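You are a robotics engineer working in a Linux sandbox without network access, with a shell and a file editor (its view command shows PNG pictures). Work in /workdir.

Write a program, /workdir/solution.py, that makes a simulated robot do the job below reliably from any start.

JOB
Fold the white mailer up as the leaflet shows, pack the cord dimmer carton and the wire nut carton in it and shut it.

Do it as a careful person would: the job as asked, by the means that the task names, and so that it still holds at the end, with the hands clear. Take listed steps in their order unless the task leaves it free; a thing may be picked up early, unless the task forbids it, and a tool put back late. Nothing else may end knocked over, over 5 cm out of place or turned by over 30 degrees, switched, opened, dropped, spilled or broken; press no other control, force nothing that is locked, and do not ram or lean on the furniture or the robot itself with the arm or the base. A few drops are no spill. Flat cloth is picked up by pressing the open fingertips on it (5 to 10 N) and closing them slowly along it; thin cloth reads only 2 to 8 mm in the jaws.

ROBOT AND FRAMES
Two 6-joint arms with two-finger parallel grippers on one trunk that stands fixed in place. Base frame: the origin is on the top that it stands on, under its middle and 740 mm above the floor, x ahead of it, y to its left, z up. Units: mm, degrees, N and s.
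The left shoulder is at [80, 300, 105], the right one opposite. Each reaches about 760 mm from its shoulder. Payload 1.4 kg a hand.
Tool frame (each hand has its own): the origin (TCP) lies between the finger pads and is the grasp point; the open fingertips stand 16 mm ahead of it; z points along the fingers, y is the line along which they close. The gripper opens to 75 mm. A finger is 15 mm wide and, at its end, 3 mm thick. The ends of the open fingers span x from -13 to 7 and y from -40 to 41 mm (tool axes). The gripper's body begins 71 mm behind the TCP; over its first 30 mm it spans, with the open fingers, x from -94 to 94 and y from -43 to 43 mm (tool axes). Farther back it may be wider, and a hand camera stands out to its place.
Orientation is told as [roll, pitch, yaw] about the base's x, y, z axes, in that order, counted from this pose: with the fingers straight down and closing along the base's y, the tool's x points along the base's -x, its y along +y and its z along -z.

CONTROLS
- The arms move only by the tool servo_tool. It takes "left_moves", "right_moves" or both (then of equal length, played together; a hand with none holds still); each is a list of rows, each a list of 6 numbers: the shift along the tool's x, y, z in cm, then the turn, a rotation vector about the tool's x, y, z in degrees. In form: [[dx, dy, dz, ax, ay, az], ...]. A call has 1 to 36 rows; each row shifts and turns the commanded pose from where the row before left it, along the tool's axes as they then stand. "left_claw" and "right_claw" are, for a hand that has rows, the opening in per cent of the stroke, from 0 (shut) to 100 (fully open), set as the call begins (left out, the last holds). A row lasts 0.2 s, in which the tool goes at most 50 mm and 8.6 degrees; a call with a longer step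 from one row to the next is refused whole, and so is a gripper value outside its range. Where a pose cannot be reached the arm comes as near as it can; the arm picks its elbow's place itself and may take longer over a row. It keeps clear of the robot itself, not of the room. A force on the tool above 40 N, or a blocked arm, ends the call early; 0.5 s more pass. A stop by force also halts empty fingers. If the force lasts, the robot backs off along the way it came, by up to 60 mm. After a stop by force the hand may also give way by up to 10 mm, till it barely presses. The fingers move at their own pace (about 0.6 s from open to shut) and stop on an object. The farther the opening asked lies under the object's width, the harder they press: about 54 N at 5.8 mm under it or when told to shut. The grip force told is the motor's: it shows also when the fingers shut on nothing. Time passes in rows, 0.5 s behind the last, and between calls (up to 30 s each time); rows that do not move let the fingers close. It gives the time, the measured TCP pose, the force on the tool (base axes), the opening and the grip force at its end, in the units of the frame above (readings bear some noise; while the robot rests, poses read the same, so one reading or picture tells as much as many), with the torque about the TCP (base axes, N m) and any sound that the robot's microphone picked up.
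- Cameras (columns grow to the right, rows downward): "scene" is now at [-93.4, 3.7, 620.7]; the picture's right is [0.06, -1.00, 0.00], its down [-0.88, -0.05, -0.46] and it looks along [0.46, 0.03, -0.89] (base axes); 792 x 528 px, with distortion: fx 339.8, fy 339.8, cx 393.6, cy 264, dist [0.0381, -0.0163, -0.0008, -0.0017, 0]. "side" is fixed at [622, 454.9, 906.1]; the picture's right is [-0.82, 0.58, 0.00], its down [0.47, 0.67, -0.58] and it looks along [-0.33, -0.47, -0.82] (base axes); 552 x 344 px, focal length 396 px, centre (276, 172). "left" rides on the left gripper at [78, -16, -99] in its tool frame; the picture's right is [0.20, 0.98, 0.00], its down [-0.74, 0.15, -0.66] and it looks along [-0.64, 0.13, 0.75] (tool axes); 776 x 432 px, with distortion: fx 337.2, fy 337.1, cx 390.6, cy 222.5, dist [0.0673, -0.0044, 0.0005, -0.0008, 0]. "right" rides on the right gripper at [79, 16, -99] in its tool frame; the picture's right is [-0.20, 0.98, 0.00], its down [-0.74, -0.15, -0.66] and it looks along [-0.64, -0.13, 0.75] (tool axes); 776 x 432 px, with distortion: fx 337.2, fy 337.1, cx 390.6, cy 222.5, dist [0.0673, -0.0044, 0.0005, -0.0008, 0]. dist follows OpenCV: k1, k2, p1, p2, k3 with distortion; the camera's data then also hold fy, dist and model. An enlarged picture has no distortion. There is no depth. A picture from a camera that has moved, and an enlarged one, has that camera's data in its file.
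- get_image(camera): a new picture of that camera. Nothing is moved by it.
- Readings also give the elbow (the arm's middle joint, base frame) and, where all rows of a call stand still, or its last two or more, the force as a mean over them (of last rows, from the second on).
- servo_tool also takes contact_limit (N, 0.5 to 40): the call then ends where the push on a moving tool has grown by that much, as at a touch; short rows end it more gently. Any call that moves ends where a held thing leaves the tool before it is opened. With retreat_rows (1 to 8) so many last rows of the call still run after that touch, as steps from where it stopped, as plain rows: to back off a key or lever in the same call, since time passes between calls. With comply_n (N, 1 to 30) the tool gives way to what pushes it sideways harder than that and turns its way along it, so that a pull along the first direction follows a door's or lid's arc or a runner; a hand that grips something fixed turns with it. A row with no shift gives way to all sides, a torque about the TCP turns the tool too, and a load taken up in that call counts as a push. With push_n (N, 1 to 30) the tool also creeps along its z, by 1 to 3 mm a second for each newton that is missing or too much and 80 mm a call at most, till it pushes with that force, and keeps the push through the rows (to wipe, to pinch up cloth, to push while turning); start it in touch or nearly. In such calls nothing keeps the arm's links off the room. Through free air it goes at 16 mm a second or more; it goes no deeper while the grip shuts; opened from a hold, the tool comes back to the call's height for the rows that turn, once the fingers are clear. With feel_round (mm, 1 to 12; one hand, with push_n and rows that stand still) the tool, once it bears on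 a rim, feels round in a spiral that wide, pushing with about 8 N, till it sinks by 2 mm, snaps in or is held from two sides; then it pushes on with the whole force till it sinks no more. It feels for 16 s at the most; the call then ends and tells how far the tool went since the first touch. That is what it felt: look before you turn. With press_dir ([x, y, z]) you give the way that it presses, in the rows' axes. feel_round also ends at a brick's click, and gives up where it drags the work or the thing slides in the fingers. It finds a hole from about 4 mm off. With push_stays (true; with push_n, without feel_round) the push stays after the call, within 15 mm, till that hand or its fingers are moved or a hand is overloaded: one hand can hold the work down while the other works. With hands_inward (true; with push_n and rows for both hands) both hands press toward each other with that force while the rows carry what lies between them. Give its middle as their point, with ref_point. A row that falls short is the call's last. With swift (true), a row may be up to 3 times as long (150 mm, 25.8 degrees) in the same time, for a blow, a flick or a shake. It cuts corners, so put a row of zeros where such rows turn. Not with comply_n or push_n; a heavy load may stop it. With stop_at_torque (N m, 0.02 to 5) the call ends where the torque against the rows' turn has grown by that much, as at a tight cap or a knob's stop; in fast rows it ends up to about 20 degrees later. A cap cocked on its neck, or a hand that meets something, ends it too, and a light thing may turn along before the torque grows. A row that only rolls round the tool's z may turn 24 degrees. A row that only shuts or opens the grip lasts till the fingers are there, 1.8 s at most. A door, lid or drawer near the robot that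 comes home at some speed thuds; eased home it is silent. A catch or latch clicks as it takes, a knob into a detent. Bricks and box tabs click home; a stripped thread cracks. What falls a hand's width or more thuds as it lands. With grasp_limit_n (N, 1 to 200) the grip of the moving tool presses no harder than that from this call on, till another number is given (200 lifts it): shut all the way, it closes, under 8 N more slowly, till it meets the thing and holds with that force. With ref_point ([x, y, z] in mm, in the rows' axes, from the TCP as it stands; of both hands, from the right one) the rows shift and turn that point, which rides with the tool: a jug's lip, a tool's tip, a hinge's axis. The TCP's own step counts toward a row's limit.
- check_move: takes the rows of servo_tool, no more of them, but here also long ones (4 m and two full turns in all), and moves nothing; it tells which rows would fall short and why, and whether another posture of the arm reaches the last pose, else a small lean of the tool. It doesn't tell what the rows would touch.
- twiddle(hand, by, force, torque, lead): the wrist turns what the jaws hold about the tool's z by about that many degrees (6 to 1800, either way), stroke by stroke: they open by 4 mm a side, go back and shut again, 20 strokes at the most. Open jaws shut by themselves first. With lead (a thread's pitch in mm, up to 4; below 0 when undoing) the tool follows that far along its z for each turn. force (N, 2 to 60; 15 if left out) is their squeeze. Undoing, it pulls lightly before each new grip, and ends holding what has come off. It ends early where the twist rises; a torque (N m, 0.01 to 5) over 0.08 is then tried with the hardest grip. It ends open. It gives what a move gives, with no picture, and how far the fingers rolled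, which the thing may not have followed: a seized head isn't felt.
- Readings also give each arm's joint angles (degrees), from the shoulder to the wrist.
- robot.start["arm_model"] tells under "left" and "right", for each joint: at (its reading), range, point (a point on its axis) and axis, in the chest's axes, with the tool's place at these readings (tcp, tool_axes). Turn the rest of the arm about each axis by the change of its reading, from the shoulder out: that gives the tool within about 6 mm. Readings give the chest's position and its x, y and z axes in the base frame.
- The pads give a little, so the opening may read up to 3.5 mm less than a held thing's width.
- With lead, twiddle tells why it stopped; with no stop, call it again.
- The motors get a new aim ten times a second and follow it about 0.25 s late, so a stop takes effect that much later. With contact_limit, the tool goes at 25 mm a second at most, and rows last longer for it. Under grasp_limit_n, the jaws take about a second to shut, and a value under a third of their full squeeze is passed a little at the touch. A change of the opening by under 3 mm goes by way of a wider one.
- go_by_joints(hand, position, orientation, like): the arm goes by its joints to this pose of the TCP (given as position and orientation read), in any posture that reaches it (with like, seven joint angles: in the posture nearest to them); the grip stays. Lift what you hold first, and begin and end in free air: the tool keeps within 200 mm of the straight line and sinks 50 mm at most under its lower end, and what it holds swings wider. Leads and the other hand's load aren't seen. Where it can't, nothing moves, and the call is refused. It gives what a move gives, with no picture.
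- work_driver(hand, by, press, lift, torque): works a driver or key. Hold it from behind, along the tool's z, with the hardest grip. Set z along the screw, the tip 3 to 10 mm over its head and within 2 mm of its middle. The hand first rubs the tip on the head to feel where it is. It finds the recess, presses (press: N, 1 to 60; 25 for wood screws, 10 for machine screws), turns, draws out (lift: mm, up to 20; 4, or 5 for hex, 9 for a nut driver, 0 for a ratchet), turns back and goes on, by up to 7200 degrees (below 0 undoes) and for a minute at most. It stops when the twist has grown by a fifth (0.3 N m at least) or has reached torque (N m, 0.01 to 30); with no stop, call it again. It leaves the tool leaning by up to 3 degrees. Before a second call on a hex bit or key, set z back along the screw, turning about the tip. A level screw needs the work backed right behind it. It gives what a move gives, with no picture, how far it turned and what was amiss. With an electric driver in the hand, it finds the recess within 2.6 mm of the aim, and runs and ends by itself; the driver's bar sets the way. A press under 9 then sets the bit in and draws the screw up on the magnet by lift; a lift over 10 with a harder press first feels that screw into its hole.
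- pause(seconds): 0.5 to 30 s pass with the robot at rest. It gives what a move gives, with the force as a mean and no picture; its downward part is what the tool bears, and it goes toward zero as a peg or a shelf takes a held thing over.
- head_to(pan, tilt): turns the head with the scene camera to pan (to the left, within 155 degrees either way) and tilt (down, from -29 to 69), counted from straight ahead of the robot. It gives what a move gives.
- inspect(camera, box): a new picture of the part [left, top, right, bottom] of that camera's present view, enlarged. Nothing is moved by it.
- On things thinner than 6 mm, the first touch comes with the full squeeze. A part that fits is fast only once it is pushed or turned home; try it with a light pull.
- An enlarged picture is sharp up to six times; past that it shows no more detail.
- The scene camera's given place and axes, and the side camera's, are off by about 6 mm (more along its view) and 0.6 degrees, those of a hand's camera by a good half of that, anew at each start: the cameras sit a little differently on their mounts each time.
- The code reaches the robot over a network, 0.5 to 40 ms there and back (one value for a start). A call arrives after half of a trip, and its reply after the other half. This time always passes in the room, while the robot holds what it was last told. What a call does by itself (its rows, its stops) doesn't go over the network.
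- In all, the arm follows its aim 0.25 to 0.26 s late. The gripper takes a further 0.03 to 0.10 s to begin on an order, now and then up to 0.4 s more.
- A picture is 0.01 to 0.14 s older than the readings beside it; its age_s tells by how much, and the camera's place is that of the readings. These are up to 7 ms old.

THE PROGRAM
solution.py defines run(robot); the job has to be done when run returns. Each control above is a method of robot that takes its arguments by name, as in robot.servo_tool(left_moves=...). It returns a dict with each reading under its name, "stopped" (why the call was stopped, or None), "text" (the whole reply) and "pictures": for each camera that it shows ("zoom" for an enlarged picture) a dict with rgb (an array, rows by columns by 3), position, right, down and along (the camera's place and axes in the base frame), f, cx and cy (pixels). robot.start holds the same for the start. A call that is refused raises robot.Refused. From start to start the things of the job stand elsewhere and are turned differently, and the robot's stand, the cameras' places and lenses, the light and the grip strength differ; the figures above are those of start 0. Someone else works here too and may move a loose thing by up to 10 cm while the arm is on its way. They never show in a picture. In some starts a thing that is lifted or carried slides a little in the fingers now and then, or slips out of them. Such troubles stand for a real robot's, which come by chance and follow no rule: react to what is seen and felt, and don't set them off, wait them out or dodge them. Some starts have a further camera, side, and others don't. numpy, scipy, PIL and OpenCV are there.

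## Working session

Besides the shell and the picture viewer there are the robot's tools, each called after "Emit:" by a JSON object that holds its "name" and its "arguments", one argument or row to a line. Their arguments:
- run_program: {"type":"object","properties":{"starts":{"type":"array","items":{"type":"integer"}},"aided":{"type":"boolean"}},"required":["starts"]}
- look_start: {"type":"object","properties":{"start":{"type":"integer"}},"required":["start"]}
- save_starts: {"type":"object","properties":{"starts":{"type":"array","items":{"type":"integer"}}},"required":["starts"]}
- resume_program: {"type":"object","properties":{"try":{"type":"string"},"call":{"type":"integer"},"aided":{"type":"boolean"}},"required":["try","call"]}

Start 0 reads:
t: 0.0
left_position: [398.0, 297.8, 137.7]
left_orientation: [-0.2, 0.0, 0.1]
left_ft_force: [-0.6, -0.1, 0.6]
left_moment: [-0.01, 0.01, -0.01]
left_width: 75.0
left_grasp_force: 0.1
left_joint angles: [0.2, 25.1, 0.0, 70.9, 84.0, 89.8, 0.3]
left_elbow: [192.1, 299.1, 344.0]
right_position: [398.7, -298.6, 130.6]
right_orientation: [0.0, -0.2, -0.4]
right_ft_force: [0.3, -0.8, -0.7]
right_moment: [0.01, -0.01, 0.0]
right_width: 75.0
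right_grasp_force: 0.1
right_joint angles: [0.2, 24.9, 0.0, 72.8, 82.1, 90.0, 0.6]
right_elbow: [190.9, -299.9, 344.1]
chest position: [-0.0, 0.1, 105.0]
chest axes: [[1.0, 0.0, 0.0], [0.0, 1.0, 0.0], [0.0, 0.0, 1.0]]
head pan, tilt: [3.2, 62.3]
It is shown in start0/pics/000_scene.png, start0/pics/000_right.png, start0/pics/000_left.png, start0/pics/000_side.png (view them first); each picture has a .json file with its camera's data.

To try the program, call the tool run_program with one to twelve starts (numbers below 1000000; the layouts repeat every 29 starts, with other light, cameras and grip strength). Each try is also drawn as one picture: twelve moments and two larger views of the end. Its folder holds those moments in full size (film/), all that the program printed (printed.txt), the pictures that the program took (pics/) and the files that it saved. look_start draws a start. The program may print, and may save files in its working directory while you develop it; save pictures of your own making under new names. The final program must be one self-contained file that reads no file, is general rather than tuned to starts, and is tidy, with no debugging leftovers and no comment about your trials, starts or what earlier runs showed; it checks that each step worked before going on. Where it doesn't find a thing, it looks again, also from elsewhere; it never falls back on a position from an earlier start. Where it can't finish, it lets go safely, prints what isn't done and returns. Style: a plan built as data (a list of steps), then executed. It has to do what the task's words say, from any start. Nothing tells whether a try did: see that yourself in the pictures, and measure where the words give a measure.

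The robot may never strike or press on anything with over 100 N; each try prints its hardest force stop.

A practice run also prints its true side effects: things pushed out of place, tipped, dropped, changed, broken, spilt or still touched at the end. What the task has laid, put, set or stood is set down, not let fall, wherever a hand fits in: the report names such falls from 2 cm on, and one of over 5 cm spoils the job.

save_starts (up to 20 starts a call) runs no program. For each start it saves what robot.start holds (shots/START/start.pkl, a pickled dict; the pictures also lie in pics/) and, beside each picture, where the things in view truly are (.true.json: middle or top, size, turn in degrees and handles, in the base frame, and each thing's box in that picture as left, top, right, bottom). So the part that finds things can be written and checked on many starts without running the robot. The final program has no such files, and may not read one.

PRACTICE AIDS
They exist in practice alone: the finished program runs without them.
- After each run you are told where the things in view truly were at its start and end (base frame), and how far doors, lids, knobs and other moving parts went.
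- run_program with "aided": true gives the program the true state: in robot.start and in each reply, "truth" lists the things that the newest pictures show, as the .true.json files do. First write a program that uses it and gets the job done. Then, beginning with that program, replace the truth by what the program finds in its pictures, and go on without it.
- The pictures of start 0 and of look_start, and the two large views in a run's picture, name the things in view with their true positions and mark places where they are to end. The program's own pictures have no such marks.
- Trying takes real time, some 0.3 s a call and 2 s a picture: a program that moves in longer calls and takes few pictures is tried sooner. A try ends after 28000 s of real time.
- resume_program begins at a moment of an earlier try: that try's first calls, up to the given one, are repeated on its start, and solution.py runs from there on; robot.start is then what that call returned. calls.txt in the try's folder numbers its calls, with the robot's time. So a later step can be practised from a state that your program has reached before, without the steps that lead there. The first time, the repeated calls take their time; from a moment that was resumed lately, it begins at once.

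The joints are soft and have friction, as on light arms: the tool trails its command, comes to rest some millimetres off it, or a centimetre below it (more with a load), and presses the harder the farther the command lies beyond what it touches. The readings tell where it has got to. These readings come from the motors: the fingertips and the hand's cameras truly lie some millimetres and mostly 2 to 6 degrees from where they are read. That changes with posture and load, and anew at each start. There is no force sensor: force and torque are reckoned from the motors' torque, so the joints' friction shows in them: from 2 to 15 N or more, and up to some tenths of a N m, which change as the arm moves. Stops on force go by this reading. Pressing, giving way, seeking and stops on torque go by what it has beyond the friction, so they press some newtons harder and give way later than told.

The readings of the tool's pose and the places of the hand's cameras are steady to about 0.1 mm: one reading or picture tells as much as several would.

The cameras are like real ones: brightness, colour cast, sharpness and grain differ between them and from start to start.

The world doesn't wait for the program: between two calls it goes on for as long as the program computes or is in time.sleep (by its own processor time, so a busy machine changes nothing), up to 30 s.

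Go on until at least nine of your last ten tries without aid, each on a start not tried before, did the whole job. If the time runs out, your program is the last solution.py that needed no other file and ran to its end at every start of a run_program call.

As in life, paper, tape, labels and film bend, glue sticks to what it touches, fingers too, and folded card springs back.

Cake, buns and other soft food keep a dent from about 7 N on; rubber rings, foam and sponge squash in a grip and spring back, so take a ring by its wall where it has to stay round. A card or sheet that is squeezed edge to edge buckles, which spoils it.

```bash
cd /workdir; ls -laR . | head -50; nproc; free -g; python3 -c "import cv2, numpy, scipy; print(cv2.__version__, numpy.__version__, scipy.__version__)"; cat start0/pics/*.json
```

```text
.:
total 16
drwxr-xr-x  4 agent agent 4096 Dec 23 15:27 .
drwxr-xr-x 22 root  root  4096 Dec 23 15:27 ..
drwxr-xr-x  2 agent agent 4096 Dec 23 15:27 pics
drwxr-xr-x  3 agent agent 4096 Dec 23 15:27 start0

./pics:
total 8
drwxr-xr-x 2 agent agent 4096 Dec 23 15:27 .
drwxr-xr-x 4 agent agent 4096 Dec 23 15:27 ..

./start0:
total 12
drwxr-xr-x 3 agent agent 4096 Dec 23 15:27 .
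drwxr-xr-x 4 agent agent 4096 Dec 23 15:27 ..
drwxr-xr-x 2 agent agent 4096 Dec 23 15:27 pics

./start0/pics:
total 1804
drwxr-xr-x 2 agent agent   4096 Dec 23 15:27 .
drwxr-xr-x 3 agent agent   4096 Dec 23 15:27 ..
-rw-r--r-- 1 agent agent    274 Jan  1  1970 000_left.json
-rw-r--r-- 1 agent agent 466790 Jan  1  1970 000_left.png
-rw-r--r-- 1 agent agent    275 Jan  1  1970 000_right.json
-rw-r--r-- 1 agent agent 402169 Jan  1  1970 000_right.png
-rw-r--r-- 1 agent agent    273 Jan  1  1970 000_scene.json
-rw-r--r-- 1 agent agent 648431 Jan  1  1970 000_scene.png
-rw-r--r-- 1 agent agent    193 Jan  1  1970 000_side.json
-rw-r--r-- 1 agent agent 298022 Jan  1  1970 000_side.png
2
               total        used        free      shared  buff/cache   available
Mem:               3           0           3           0           0           3
Swap:              0           0           0
4.12.0 2.3.5 1.16.1
{"position": [319.8, 281.5, 236.0], "right": [-0.2066, 0.9784, -0.0041], "down": [0.7375, 0.1585, 0.6565], "along": [0.643, 0.1325, -0.7543], "f": 337.2, "cx": 390.6, "cy": 222.5, "fy": 337.1, "dist": [0.0673, -0.0044, 0.0005, -0.0008, 0], "model": "radial", "age_s": 0.043}{"position": [319.3, -281.6, 229.2], "right": [0.2083, 0.978, 0.0007], "down": [0.7353, -0.1571, 0.6593], "along": [0.6449, -0.1368, -0.7519], "f": 337.2, "cx": 390.6, "cy": 222.5, "fy": 337.1, "dist": [0.0673, -0.0044, 0.0005, -0.0008, 0], "model": "radial", "age_s": 0.021}{"position": [-93.4, 3.7, 620.7], "right": [0.0562, -0.9984, 0.0], "down": [-0.8839, -0.0498, -0.4649], "along": [0.4642, 0.0261, -0.8853], "f": 339.8, "cx": 393.6, "cy": 264.0, "fy": 339.8, "dist": [0.0381, -0.0163, -0.0008, -0.0017, 0], "model": "radial", "age_s": 0.031}{"position": [622.0, 454.9, 906.1], "right": [-0.8164, 0.5774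, 0.0], "down": [0.4712, 0.6662, -0.578], "along": [-0.3338, -0.4719, -0.816], "f": 396.2, "cx": 276.0, "cy": 172.0, "age_s": 0.109}
```

View /workdir/start0/pics/000_scene.png

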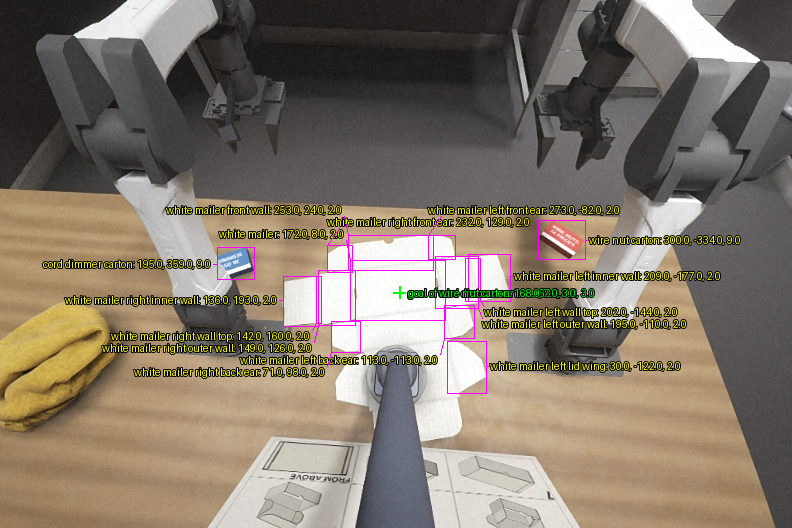

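View /workdir/start0/pics/000_right.png

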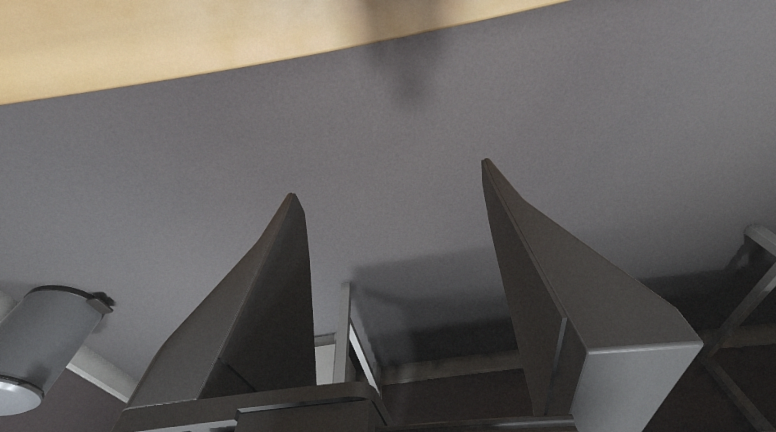

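View /workdir/start0/pics/000_left.png

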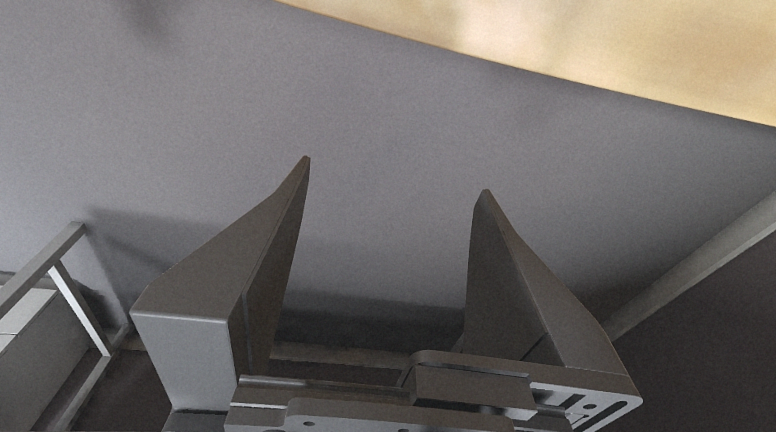

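View /workdir/start0/pics/000_side.png

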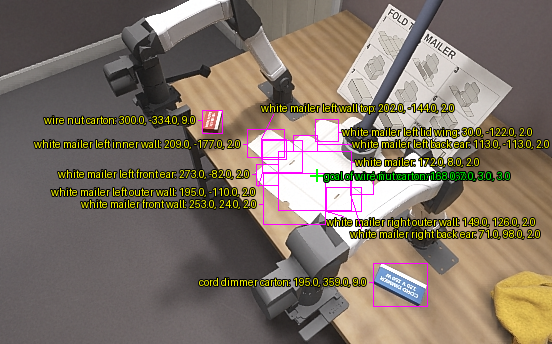

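Emit:
{"name": "save_starts", "arguments": {
  "starts": [0,1,2,3,4,5,6,7,8,9,10,11,12,13,14,15,16,17,18,19]
}}

```text
shots/0: start.pkl, pics/000_scene.true.json, pics/000_right.true.json, pics/000_left.true.json, pics/000_side.true.json
shots/1: start.pkl, pics/000_scene.true.json, pics/000_right.true.json, pics/000_left.true.json, pics/000_side.true.json
shots/2: start.pkl, pics/000_scene.true.json, pics/000_right.true.json, pics/000_left.true.json, pics/000_side.true.json
shots/3: start.pkl, pics/000_scene.true.json, pics/000_right.true.json, pics/000_left.true.json, pics/000_side.true.json
shots/4: start.pkl, pics/000_scene.true.json, pics/000_right.true.json, pics/000_left.true.json, pics/000_side.true.json
shots/5: start.pkl, pics/000_scene.true.json, pics/000_right.true.json, pics/000_left.true.json, pics/000_side.true.json
shots/6: start.pkl, pics/000_scene.true.json, pics/000_right.true.json, pics/000_left.true.json, pics/000_side.true.json
shots/7: start.pkl, pics/000_scene.true.json, pics/000_right.true.json, pics/000_left.true.json, pics/000_side.true.json
shots/8: start.pkl, pics/000_scene.true.json, pics/000_right.true.json, pics/000_left.true.json, pics/000_side.true.json
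shots/9: start.pkl, pics/000_scene.true.json, pics/000_right.true.json, pics/000_left.true.json, pics/000_side.true.json
shots/10: start.pkl, pics/000_scene.true.json, pics/000_right.true.json, pics/000_left.true.json, pics/000_side.true.json
shots/11: start.pkl, pics/000_scene.true.json, pics/000_right.true.json, pics/000_left.true.json, pics/000_side.true.json
shots/12: start.pkl, pics/000_scene.true.json, pics/000_right.true.json, pics/000_left.true.json, pics/000_side.true.json
shots/13: start.pkl, pics/000_scene.true.json, pics/000_right.true.json, pics/000_left.true.json, pics/000_side.true.json
shots/14: start.pkl, pics/000_scene.true.json, pics/000_right.true.json, pics/000_left.true.json, pics/000_side.true.json
shots/15: start.pkl, pics/000_scene.true.json, pics/000_right.true.json, pics/000_left.true.json, pics/000_side.true.json
shots/16: start.pkl, pics/000_scene.true.json, pics/000_right.true.json, pics/000_left.true.json, pics/000_side.true.json
shots/17: start.pkl, pics/000_scene.true.json, pics/000_right.true.json, pics/000_left.true.json, pics/000_side.true.json
shots/18: start.pkl, pics/000_scene.true.json, pics/000_right.true.json, pics/000_left.true.json, pics/000_side.true.json
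shots/19: start.pkl, pics/000_scene.true.json, pics/000_right.true.json, pics/000_left.true.json, pics/000_side.true.json
```

Emit:
{"name": "save_starts", "arguments": {
  "starts": [20,21,22,23,24,25,26,27,28]
}}

```text
shots/20: start.pkl, pics/000_scene.true.json, pics/000_right.true.json, pics/000_left.true.json, pics/000_side.true.json
shots/21: start.pkl, pics/000_scene.true.json, pics/000_right.true.json, pics/000_left.true.json, pics/000_side.true.json
shots/22: start.pkl, pics/000_scene.true.json, pics/000_right.true.json, pics/000_left.true.json, pics/000_side.true.json
shots/23: start.pkl, pics/000_scene.true.json, pics/000_right.true.json, pics/000_left.true.json, pics/000_side.true.json
shots/24: start.pkl, pics/000_scene.true.json, pics/000_right.true.json, pics/000_left.true.json, pics/000_side.true.json
shots/25: start.pkl, pics/000_scene.true.json, pics/000_right.true.json, pics/000_left.true.json, pics/000_side.true.json
shots/26: start.pkl, pics/000_scene.true.json, pics/000_right.true.json, pics/000_left.true.json, pics/000_side.true.json
shots/27: start.pkl, pics/000_scene.true.json, pics/000_right.true.json, pics/000_left.true.json, pics/000_side.true.json
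shots/28: start.pkl, pics/000_scene.true.json, pics/000_right.true.json, pics/000_left.true.json, pics/000_side.true.json
```

```bash
cd /workdir; ls shots/0/pics; cat shots/0/pics/000_scene.true.json; echo; python3 -c "
import pickle
d=pickle.load(open('shots/0/start.pkl','rb'))
for k,v in d.items():
    if k!='pictures': print(k, ':', v)
for k,v in d['pictures'].items(): print(k, {a:(b if a!='rgb' else b.shape) for a,b in v.items()})
"
```

```text
000_left.json
000_left.png
000_left.true.json
000_right.json
000_right.png
000_right.true.json
000_scene.json
000_scene.png
000_scene.true.json
000_side.json
000_side.png
000_side.true.json
{"time_s": 0.0, "things": [{"name": "white mailer", "centre": [172.0, 8.0, 2.0], "size": [176.0, 103.0, 3.0], "yaw": 101.0, "tilt": 0, "foot_top_z": [0.0, 3.0], "box": [350, 260, 445, 320]}, {"name": "cord dimmer carton", "centre": [195.0, 359.0, 9.0], "size": [110.0, 50.0, 18.0], "yaw": -64.0, "tilt": 0, "foot_top_z": [0.0, 18.0], "box": [217, 247, 254, 279]}, {"name": "white mailer inside", "top": [168.0, 7.0, 3.0], "size": [132.0, 76.0], "yaw": 101.0}, {"name": "wire nut carton", "centre": [300.0, -334.0, 9.0], "size": [75.0, 48.0, 18.0], "yaw": -130.0, "tilt": 0, "foot_top_z": [0.0, 18.0], "box": [538, 220, 585, 259]}, {"name": "white mailer left inner wall", "centre": [209.0, -177.0, 2.0], "handles": [[213.0, -200.0, 2.0]], "moves": "turns", "axis": [-0.98, -0.19, 0.0], "pivot": [203.0, -147.0, 2.0], "now": -0.0, "shut_open": [90.0, 0.0], "box": [468, 254, 510, 301]}, {"name": "white mailer right front ear", "centre": [232.0, 129.0, 2.0], "handles": [[225.0, 145.0, 2.0]], "moves": "turns", "axis": [0.98, 0.19, 0.0], "pivot": [238.0, 108.0, 2.0], "now": -0.0, "shut_open": [90.0, 0.0], "box": [327, 245, 352, 272]}, {"name": "white mailer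 left wall top", "centre": [202.0, -144.0, 2.0], "moves": "turns", "axis": [-0.98, -0.19, 0.0], "pivot": [201.0, -140.0, 2.0], "now": -0.0, "shut_open": [90.0, 0.0], "box": [465, 258, 480, 301]}, {"name": "white mailer left front ear", "centre": [273.0, -82.0, 2.0], "handles": [[273.0, -99.0, 2.0]], "moves": "turns", "axis": [-0.98, -0.19, 0.0], "pivot": [271.0, -59.0, 2.0], "now": -0.0, "shut_open": [90.0, 0.0], "box": [428, 235, 455, 259]}, {"name": "white mailer left outer wall", "centre": [195.0, -110.0, 2.0], "moves": "turns", "axis": [-0.98, -0.19, 0.0], "pivot": [189.0, -79.0, 2.0], "now": -0.0, "shut_open": [90.0, 0.0], "box": [435, 256, 478, 308]}, {"name": "white mailer right inner wall", "centre": [136.0, 193.0, 2.0], "handles": [[131.0, 216.0, 2.0]], "moves": "turns", "axis": [0.98, 0.19, 0.0], "pivot": [142.0, 163.0, 2.0], "now": -0.0, "shut_open": [90.0, 0.0], "box": [283, 276, 318, 326]}, {"name": "white mailer right wall top", "centre": [142.0, 160.0, 2.0], "moves": "turns", "axis": [0.98, 0.19, 0.0], "pivot": [143.0, 157.0, 2.0], "now": -0.0, "shut_open": [90.0, 0.0], "box": [316, 276, 321, 323]}, {"name": "white mailer right outer wall", "centre": [149.0, 126.0, 2.0], "moves": "turns", "axis": [0.98, 0.19, 0.0], "pivot": [155.0, 95.0, 2.0], "now": -0.0, "shut_open": [90.0, 0.0], "box": [318, 270, 355, 325]}, {"name": "white mailer front wall", "centre": [253.0, 24.0, 2.0], "moves": "turns", "axis": [0.19, -0.98, 0.0], "pivot": [223.0, 18.0, 2.0], "now": 0.0, "shut_open": [90.0, 0.0], "box": [348, 235, 433, 270]}, {"name": "white mailer left back ear", "centre": [113.0, -113.0, 2.0], "handles": [[120.0, -129.0, 2.0]], "moves": "turns", "axis": [-0.98, -0.19, 0.0], "pivot": [106.0, -91.0, 2.0], "now": 0.0, "shut_open": [90.0, 0.0], "box": [444, 305, 474,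 338]}, {"name": "white mailer right back ear", "centre": [71.0, 98.0, 2.0], "handles": [[72.0, 115.0, 2.0]], "moves": "turns", "axis": [0.98, 0.19, 0.0], "pivot": [74.0, 75.0, 2.0], "now": 0.0, "shut_open": [90.0, 0.0], "box": [331, 321, 360, 352]}, {"name": "white mailer left lid wing", "centre": [30.0, -122.0, 2.0], "handles": [[25.0, -146.0, 2.0]], "moves": "turns", "axis": [-0.98, -0.19, 0.0], "pivot": [27.0, -99.0, 2.0], "now": 0.0, "shut_open": [90.0, 0.0], "box": [447, 341, 486, 393]}]}
stopped : None
text : t: 0.0
left_position: [398.0, 297.8, 137.7]
left_orientation: [-0.2, 0.0, 0.1]
left_ft_force: [-0.6, -0.1, 0.6]
left_moment: [-0.01, 0.01, -0.01]
left_width: 75.0
left_grasp_force: 0.1
left_joint angles: [0.2, 25.1, 0.0, 70.9, 84.0, 89.8, 0.3]
left_elbow: [192.1, 299.1, 344.0]
right_position: [398.7, -298.6, 130.6]
right_orientation: [0.0, -0.2, -0.4]
right_ft_force: [0.3, -0.8, -0.7]
right_moment: [0.01, -0.01, 0.0]
right_width: 75.0
right_grasp_force: 0.1
right_joint angles: [0.2, 24.9, 0.0, 72.8, 82.1, 90.0, 0.6]
right_elbow: [190.9, -299.9, 344.1]
chest position: [-0.0, 0.1, 105.0]
chest axes: [[1.0, 0.0, 0.0], [0.0, 1.0, 0.0], [0.0, 0.0, 1.0]]
head pan, tilt: [3.2, 62.3]
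t : 0.0
left_position : [398.0, 297.8, 137.7]
left_orientation : [-0.2, 0.0, 0.1]
left_ft_force : [-0.6, -0.1, 0.6]
left_moment : [-0.01, 0.01, -0.01]
left_width : 75.0
left_grasp_force : 0.1
left_joint angles : [0.2, 25.1, 0.0, 70.9, 84.0, 89.8, 0.3]
left_elbow : [192.1, 299.1, 344.0]
right_position : [398.7, -298.6, 130.6]
right_orientation : [0.0, -0.2, -0.4]
right_ft_force : [0.3, -0.8, -0.7]
right_moment : [0.01, -0.01, 0.0]
right_width : 75.0
right_grasp_force : 0.1
right_joint angles : [0.2, 24.9, 0.0, 72.8, 82.1, 90.0, 0.6]
right_elbow : [190.9, -299.9, 344.1]
chest position : [-0.0, 0.1, 105.0]
chest axes : [[1.0, 0.0, 0.0], [0.0, 1.0, 0.0], [0.0, 0.0, 1.0]]
head pan, tilt : [3.2, 62.3]
arm_model : {'left': {'at': [0.21, 25.11, 0.0, 70.93, 83.97, 89.76, 0.34], 'range': [[-148.0, 173.0], [-88.0, 118.0], [0.0, 0.0], [2.0, 175.0], [-88.0, 88.0], [2.0, 178.0], [-118.0, 118.0]], 'point': [[60.0, 300.0, -40.9], [80.0, 299.9, 0.0], [80.0, 299.9, 0.0], [192.0, 299.5, 239.1], [442.0, 298.6, 273.0], [481.5, 298.5, 199.0], [441.9, 298.5, 163.7]], 'axis': [[0.0, 0.0, -1.0], [0.0037, 1.0, 0.0], [0.0, 0.0, 0.0], [0.0037, 1.0, 0.0], [0.0037, 1.0, 0.0], [1.0, -0.0037, -0.0001], [0.0001, 0.0041, 1.0]], 'slides': [False, False, False, False, False, False, False], 'tcp': [397.9, 297.8, 32.7], 'tool_axes': [[-1.0, -0.0022, 0.0001], [-0.0022, 1.0, -0.0041], [-0.0001, -0.0041, -1.0]]}, 'right': {'at': [0.19, 24.93, 0.0, 72.78, 82.1, 90.01, 0.57], 'range': [[-148.0, 173.0], [-88.0, 118.0], [0.0, 0.0], [2.0, 175.0], [-88.0, 88.0], [2.0, 178.0], [-118.0, 118.0]], 'point': [[60.0, -300.0, -40.9], [80.0, -299.9, 0.0], [80.0, -299.9, 0.0], [191.3, -299.5, 239.4], [442.1, -298.7, 266.0], [481.9, -298.6, 192.1], [442.5, -298.7, 156.7]], 'axis': [[0.0, 0.0, 1.0], [-0.0033, 1.0, 0.0], [0.0, 0.0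, 0.0], [-0.0033, 1.0, 0.0], [-0.0033, 1.0, 0.0], [-1.0, -0.0033, -0.0032], [0.0032, -0.0001, -1.0]], 'slides': [False, False, False, False, False, False, False], 'tcp': [398.9, -298.5, 25.6], 'tool_axes': [[-1.0, 0.0066, -0.0032], [0.0066, 1.0, -0.0001], [0.0032, -0.0001, -1.0]]}}
scene {'position': array([-93.4,   3.7, 620.7]), 'right': array([ 0.0562, -0.9984,  0.    ]), 'down': array([-0.8839, -0.0498, -0.4649]), 'along': array([ 0.4642,  0.0261, -0.8853]), 'f': 339.8, 'cx': 393.6, 'cy': 264.0, 'fy': 339.8, 'dist': array([ 0.0381, -0.0163, -0.0008, -0.0017,  0.    ]), 'model': 'radial', 'age_s': 0.031, 'rgb': (528, 792, 3)}
right {'position': array([ 319.3, -281.6,  229.2]), 'right': array([2.083e-01, 9.780e-01, 7.000e-04]), 'down': array([ 0.7353, -0.1571,  0.6593]), 'along': array([ 0.6449, -0.1368, -0.7519]), 'f': 337.2, 'cx': 390.6, 'cy': 222.5, 'fy': 337.1, 'dist': array([ 0.0673, -0.0044,  0.0005, -0.0008,  0.    ]), 'model': 'radial', 'age_s': 0.021, 'rgb': (432, 776, 3)}
left {'position': array([319.8, 281.5, 236. ]), 'right': array([-0.2066,  0.9784, -0.0041]), 'down': array([0.7375, 0.1585, 0.6565]), 'along': array([ 0.643 ,  0.1325, -0.7543]), 'f': 337.2, 'cx': 390.6, 'cy': 222.5, 'fy': 337.1, 'dist': array([ 0.0673, -0.0044,  0.0005, -0.0008,  0.    ]), 'model': 'radial', 'age_s': 0.043, 'rgb': (432, 776, 3)}
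side {'position': array([622. , 454.9, 906.1]), 'right': array([-0.8164,  0.5774,  0.    ]), 'down': array([ 0.4712,  0.6662, -0.578 ]), 'along': array([-0.3338, -0.4719, -0.816 ]), 'f': 396.2, 'cx': 276.0, 'cy': 172.0, 'age_s': 0.109, 'rgb': (344, 552, 3)}
```

View /workdir/shots/0/pics/000_scene.png

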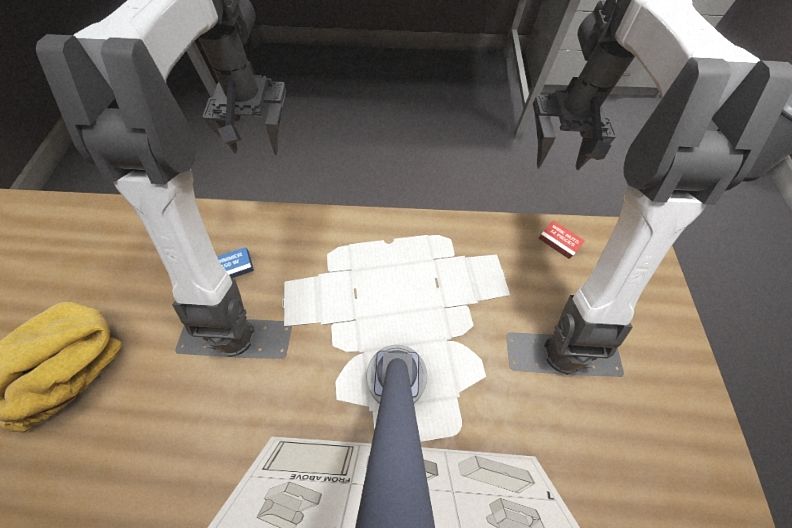

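View /workdir/shots/0/pics/000_side.png

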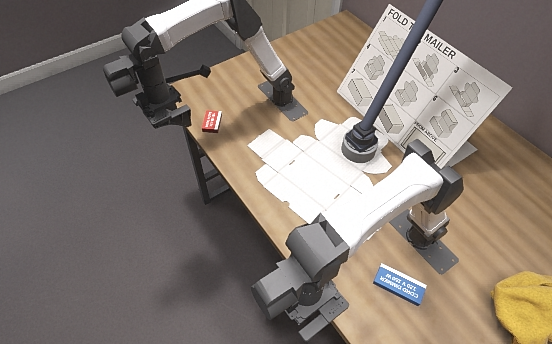

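```bash
cd /workdir; python3 -c "
import json,pickle
for s in range(29):
    d=pickle.load(open(f'shots/{s}/start.pkl','rb'))
    seen={}
    for c in ['scene','side','left','right']:
        try: t=json.load(open(f'shots/{s}/pics/000_{c}.true.json'))
        except: continue
        for th in t['things']: seen.setdefault(th['name'],th)
    print(s, list(d['pictures'].keys()), d['head pan, tilt'], d['pictures']['scene']['position'])
    for n,th in seen.items():
        if 'moves' not in th: print('    ',n, th.get('centre',th.get('top')), th.get('size'), th.get('yaw'))
"
python3 -c "
import cv2,numpy as np
for k in range(0,29,6):
    ims=[cv2.imread(f'/workdir/shots/{s}/pics/000_scene.png') for s in range(k,min(29,k+6))]
    while len(ims)<6: ims.append(ims[0]*0)
    ims=[cv2.resize(i,(792,528)) for i in ims]
    cv2.imwrite(f'/workdir/pics/ov{k}.png',np.vstack([np.hstack(ims[0:2]),np.hstack(ims[2:4]),np.hstack(ims[4:6])]))
"
```

```text
0 ['scene', 'right', 'left', 'side'] [3.2, 62.3] [-93.4   3.7 620.7]
     white mailer [172.0, 8.0, 2.0] [176.0, 103.0, 3.0] 101.0
     cord dimmer carton [195.0, 359.0, 9.0] [110.0, 50.0, 18.0] -64.0
     white mailer inside [168.0, 7.0, 3.0] [132.0, 76.0] 101.0
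     wire nut carton [300.0, -334.0, 9.0] [75.0, 48.0, 18.0] -130.0
1 ['scene', 'right', 'left', 'side'] [-1.2, 61.6] [-92.4  -1.4 621.5]
     white mailer [296.0, 7.0, 2.0] [176.0, 103.0, 3.0] 95.0
     cord dimmer carton [250.0, 429.0, 9.0] [110.0, 50.0, 18.0] 46.0
     white mailer inside [292.0, 7.0, 3.0] [132.0, 76.0] 95.0
     wire nut carton [250.0, -322.0, 9.0] [75.0, 48.0, 18.0] -56.0
     yellow t-shirt [50.0, 578.0, 35.0] None None
2 ['scene', 'right', 'left', 'side'] [19.9, 56.4] [-90.6  25.2 628. ]
     white mailer [205.0, 102.0, 2.0] [176.0, 103.0, 3.0] 120.0
     cord dimmer carton [257.0, 592.0, 9.0] [110.0, 50.0, 18.0] -60.0
     white mailer inside [201.0, 100.0, 3.0] [132.0, 76.0] 120.0
     wire nut carton [238.0, -100.0, 9.0] [75.0, 48.0, 18.0] -57.0
3 ['scene', 'right', 'left', 'side'] [-26.1, 53.9] [-91.1 -33.8 631.3]
     white mailer [398.0, -248.0, 2.0] [176.0, 103.0, 3.0] -4.0
     cord dimmer carton [732.0, -126.0, 9.0] [110.0, 50.0, 18.0] -37.0
     white mailer inside [398.0, -244.0, 3.0] [132.0, 76.0] -4.0
     wire nut carton [155.0, -43.0, 9.0] [75.0, 48.0, 18.0] 110.0
     mailer leaflet [431.0, 191.0, 133.0] [420.0, 193.0, 265.0] 13.0
4 ['scene', 'right', 'left', 'side'] [17.0, 63.2] [-97.3  19.1 619.6]
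     white mailer [190.0, 166.0, 2.0] [176.0, 103.0, 3.0] 101.0
     cord dimmer carton [276.0, 486.0, 9.0] [110.0, 50.0, 18.0] 127.0
     white mailer inside [186.0, 165.0, 3.0] [132.0, 76.0] 101.0
     wire nut carton [237.0, -121.0, 9.0] [75.0, 48.0, 18.0] -156.0
     yellow t-shirt [0.0, 728.0, 35.0] None None
5 ['scene', 'right', 'left', 'side'] [8.4, 57.5] [-88.1  10.7 626.6]
     white mailer [183.0, 28.0, 2.0] [176.0, 103.0, 3.0] 68.0
     cord dimmer carton [253.0, 387.0, 9.0] [110.0, 50.0, 18.0] 160.0
     white mailer inside [179.0, 29.0, 3.0] [132.0, 76.0] 68.0
     wire nut carton [284.0, -208.0, 9.0] [75.0, 48.0, 18.0] 105.0
6 ['scene', 'right', 'left', 'side'] [35.8, 68.1] [-112.2   34.4  614.5]
     white mailer [203.0, 211.0, 2.0] [176.0, 103.0, 3.0] 65.0
     cord dimmer carton [197.0, 614.0, 9.0] [110.0, 50.0, 18.0] -37.0
     white mailer inside [199.0, 213.0, 3.0] [132.0, 76.0] 65.0
     wire nut carton [231.0, -83.0, 9.0] [75.0, 48.0, 18.0] -51.0
7 ['scene', 'right', 'left', 'side'] [24.4, 68.6] [-107.    24.1  613.9]
     white mailer [182.0, 76.0, 2.0] [176.0, 103.0, 3.0] 110.0
     cord dimmer carton [128.0, 428.0, 9.0] [110.0, 50.0, 18.0] 136.0
     white mailer inside [178.0, 75.0, 3.0] [132.0, 76.0] 110.0
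     wire nut carton [297.0, -189.0, 9.0] [75.0, 48.0, 18.0] -60.0
     yellow t-shirt [0.0, 628.0, 35.0] None None
     white link lead [52.0, 875.0, 3.0] None None
     blue link lead [-48.0, 850.0, 2.0] None None
8 ['scene', 'right', 'left', 'side'] [23.2, 56.9] [-92.6  28.8 627.4]
     white mailer [220.0, 127.0, 2.0] [176.0, 103.0, 3.0] 118.0
     cord dimmer carton [178.0, 535.0, 9.0] [110.0, 50.0, 18.0] 16.0
     white mailer inside [217.0, 126.0, 3.0] [132.0, 76.0] 118.0
     wire nut carton [188.0, -189.0, 9.0] [75.0, 48.0, 18.0] -55.0
9 ['scene', 'right', 'left', 'side'] [23.1, 68.8] [-106.6   22.8  613.7]
     white mailer [219.0, 157.0, 2.0] [176.0, 103.0, 3.0] 76.0
     cord dimmer carton [123.0, 517.0, 9.0] [110.0, 50.0, 18.0] 40.0
     white mailer inside [215.0, 158.0, 3.0] [132.0, 76.0] 76.0
     wire nut carton [137.0, -177.0, 9.0] [75.0, 48.0, 18.0] 100.0
10 ['scene', 'right', 'left', 'side'] [35.2, 65.1] [-108.5   36.3  617.6]
     white mailer [248.0, 226.0, 2.0] [176.0, 103.0, 3.0] 107.0
     cord dimmer carton [95.0, 529.0, 9.0] [110.0, 50.0, 18.0] -2.0
     white mailer inside [244.0, 225.0, 3.0] [132.0, 76.0] 107.0
     wire nut carton [146.0, -73.0, 9.0] [75.0, 48.0, 18.0] -99.0
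11 ['scene', 'right', 'left', 'side'] [34.5, 66.1] [-109.2   34.9  616.4]
     white mailer [235.0, 112.0, 2.0] [176.0, 103.0, 3.0] 106.0
     cord dimmer carton [197.0, 456.0, 9.0] [110.0, 50.0, 18.0] 62.0
     white mailer inside [231.0, 110.0, 3.0] [132.0, 76.0] 106.0
     wire nut carton [151.0, -174.0, 9.0] [75.0, 48.0, 18.0] 1.0
     yellow t-shirt [0.0, 678.0, 35.0] None None
12 ['scene', 'right', 'left', 'side'] [23.4, 68.8] [-106.8   23.   613.7]
     white mailer [211.0, 200.0, 2.0] [176.0, 103.0, 3.0] 70.0
     cord dimmer carton [249.0, 598.0, 9.0] [110.0, 50.0, 18.0] -29.0
     white mailer inside [207.0, 201.0, 3.0] [132.0, 76.0] 70.0
     wire nut carton [15.0, -128.0, 9.0] [75.0, 48.0, 18.0] 114.0
13 ['scene', 'right', 'left', 'side'] [-11.2, 66.0] [-99.4 -12.  616.6]
     white mailer [189.0, 37.0, 2.0] [176.0, 103.0, 3.0] 97.0
     cord dimmer carton [259.0, 339.0, 9.0] [110.0, 50.0, 18.0] -106.0
     white mailer inside [186.0, 36.0, 3.0] [132.0, 76.0] 97.0
     wire nut carton [172.0, -449.0, 9.0] [75.0, 48.0, 18.0] -173.0
14 ['scene', 'right', 'left', 'side'] [32.5, 65.2] [-107.    33.8  617.4]
     white mailer [244.0, 172.0, 2.0] [176.0, 103.0, 3.0] 106.0
     cord dimmer carton [138.0, 615.0, 9.0] [110.0, 50.0, 18.0] -59.0
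     white mailer inside [240.0, 171.0, 3.0] [132.0, 76.0] 106.0
     wire nut carton [94.0, -107.0, 9.0] [75.0, 48.0, 18.0] -158.0
15 ['scene', 'right', 'left', 'side'] [22.8, 66.9] [-104.2   23.5  615.6]
     white mailer [185.0, 115.0, 2.0] [176.0, 103.0, 3.0] 97.0
     cord dimmer carton [249.0, 452.0, 9.0] [110.0, 50.0, 18.0] -180.0
     white mailer inside [181.0, 114.0, 3.0] [132.0, 76.0] 97.0
     wire nut carton [162.0, -177.0, 9.0] [75.0, 48.0, 18.0] 97.0
     yellow t-shirt [0.0, 678.0, 35.0] None None
     white link lead [52.0, 925.0, 3.0] None None
     blue link lead [-48.0, 900.0, 2.0] None None
16 ['scene', 'right', 'left', 'side'] [17.7, 66.0] [-101.1   18.8  616.6]
     white mailer [266.0, 175.0, 2.0] [176.0, 103.0, 3.0] 105.0
     cord dimmer carton [130.0, 449.0, 9.0] [110.0, 50.0, 18.0] -89.0
     white mailer inside [262.0, 174.0, 3.0] [132.0, 76.0] 105.0
     wire nut carton [192.0, -209.0, 9.0] [75.0, 48.0, 18.0] 134.0
17 ['scene', 'right', 'left', 'side'] [26.2, 63.1] [-101.2   28.9  619.8]
     white mailer [250.0, 75.0, 2.0] [176.0, 103.0, 3.0] 70.0
     cord dimmer carton [162.0, 519.0, 9.0] [110.0, 50.0, 18.0] -173.0
     white mailer inside [246.0, 76.0, 3.0] [132.0, 76.0] 70.0
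     wire nut carton [70.0, -132.0, 9.0] [75.0, 48.0, 18.0] -11.0
18 ['scene', 'right', 'left', 'side'] [36.1, 59.7] [-103.6   41.2  623.8]
     white mailer [217.0, 197.0, 2.0] [176.0, 103.0, 3.0] 103.0
     cord dimmer carton [206.0, 557.0, 9.0] [110.0, 50.0, 18.0] 18.0
     white mailer inside [213.0, 196.0, 3.0] [132.0, 76.0] 103.0
     wire nut carton [123.0, -123.0, 9.0] [75.0, 48.0, 18.0] 1.0
19 ['scene', 'right', 'left', 'side'] [23.3, 68.4] [-106.2   23.1  614.1]
     white mailer [148.0, 27.0, 2.0] [176.0, 103.0, 3.0] 108.0
     cord dimmer carton [155.0, 464.0, 9.0] [110.0, 50.0, 18.0] 4.0
     white mailer inside [144.0, 25.0, 3.0] [132.0, 76.0] 108.0
     wire nut carton [250.0, -235.0, 9.0] [75.0, 48.0, 18.0] -167.0
20 ['scene', 'right', 'left', 'side'] [43.2, 68.6] [-117.6   39.9  613.8]
     white mailer [236.0, 218.0, 2.0] [176.0, 103.0, 3.0] 117.0
     cord dimmer carton [53.0, 573.0, 9.0] [110.0, 50.0, 18.0] 159.0
     white mailer inside [232.0, 216.0, 3.0] [132.0, 76.0] 117.0
     wire nut carton [241.0, -60.0, 9.0] [75.0, 48.0, 18.0] 50.0
21 ['scene', 'right', 'left', 'side'] [18.2, 58.5] [-92.2  22.3 625.2]
     white mailer [253.0, 135.0, 2.0] [176.0, 103.0, 3.0] 60.0
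     cord dimmer carton [122.0, 525.0, 9.0] [110.0, 50.0, 18.0] -145.0
     white mailer inside [250.0, 137.0, 3.0] [132.0, 76.0] 60.0
     wire nut carton [161.0, -159.0, 9.0] [75.0, 48.0, 18.0] 114.0
22 ['scene', 'right', 'left', 'side'] [-6.2, 65.5] [-97.8  -6.8 617.2]
     white mailer [200.0, -68.0, 2.0] [176.0, 103.0, 3.0] 111.0
     cord dimmer carton [230.0, 364.0, 9.0] [110.0, 50.0, 18.0] 42.0
     white mailer inside [197.0, -69.0, 3.0] [132.0, 76.0] 111.0
     wire nut carton [180.0, -417.0, 9.0] [75.0, 48.0, 18.0] -84.0
     yellow t-shirt [50.0, 528.0, 35.0] None None
23 ['scene', 'right', 'left', 'side'] [18.9, 54.5] [-88.1  24.7 630.5]
     white mailer [194.0, 94.0, 2.0] [176.0, 103.0, 3.0] 125.0
     cord dimmer carton [275.0, 500.0, 9.0] [110.0, 50.0, 18.0] 148.0
     white mailer inside [191.0, 92.0, 3.0] [132.0, 76.0] 125.0
     wire nut carton [189.0, -220.0, 9.0] [75.0, 48.0, 18.0] 80.0
     yellow t-shirt [0.0, 678.0, 35.0] None None
     white link lead [52.0, 925.0, 3.0] None None
24 ['scene', 'right', 'left', 'side'] [21.3, 68.8] [-106.    21.2  613.7]
     white mailer [316.0, 48.0, 2.0] [176.0, 103.0, 3.0] 67.0
     cord dimmer carton [223.0, 492.0, 9.0] [110.0, 50.0, 18.0] -128.0
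     white mailer inside [313.0, 50.0, 3.0] [132.0, 76.0] 67.0
     wire nut carton [204.0, -222.0, 9.0] [75.0, 48.0, 18.0] 119.0
     yellow t-shirt [50.0, 678.0, 35.0] None None
25 ['scene', 'right', 'left', 'side'] [30.1, 54.6] [-94.4  38.  630.3]
     white mailer [176.0, 101.0, 2.0] [176.0, 103.0, 3.0] 68.0
     cord dimmer carton [262.0, 555.0, 9.0] [110.0, 50.0, 18.0] -66.0
     white mailer inside [172.0, 103.0, 3.0] [132.0, 76.0] 68.0
     wire nut carton [188.0, -155.0, 9.0] [75.0, 48.0, 18.0] -165.0
26 ['scene', 'right', 'left', 'side'] [34.0, 63.4] [-105.9   36.4  619.4]
     white mailer [217.0, 127.0, 2.0] [176.0, 103.0, 3.0] 105.0
     cord dimmer carton [159.0, 532.0, 9.0] [110.0, 50.0, 18.0] 47.0
     white mailer inside [213.0, 126.0, 3.0] [132.0, 76.0] 105.0
     wire nut carton [200.0, -116.0, 9.0] [75.0, 48.0, 18.0] 110.0
27 ['scene', 'right', 'left', 'side'] [40.9, 60.6] [-107.5   45.4  621.9]
     white mailer [267.0, 138.0, 2.0] [176.0, 103.0, 3.0] 82.0
     cord dimmer carton [170.0, 648.0, 9.0] [110.0, 50.0, 18.0] -107.0
     white mailer inside [263.0, 139.0, 3.0] [132.0, 76.0] 82.0
     wire nut carton [123.0, -71.0, 9.0] [75.0, 48.0, 18.0] 157.0
28 ['scene', 'right', 'left', 'side'] [23.9, 56.6] [-92.7  29.9 627.8]
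     white mailer [248.0, 207.0, 2.0] [176.0, 103.0, 3.0] 58.0
     cord dimmer carton [266.0, 563.0, 9.0] [110.0, 50.0, 18.0] -130.0
     white mailer inside [244.0, 209.0, 3.0] [132.0, 76.0] 58.0
     wire nut carton [136.0, -90.0, 9.0] [75.0, 48.0, 18.0] -134.0
```

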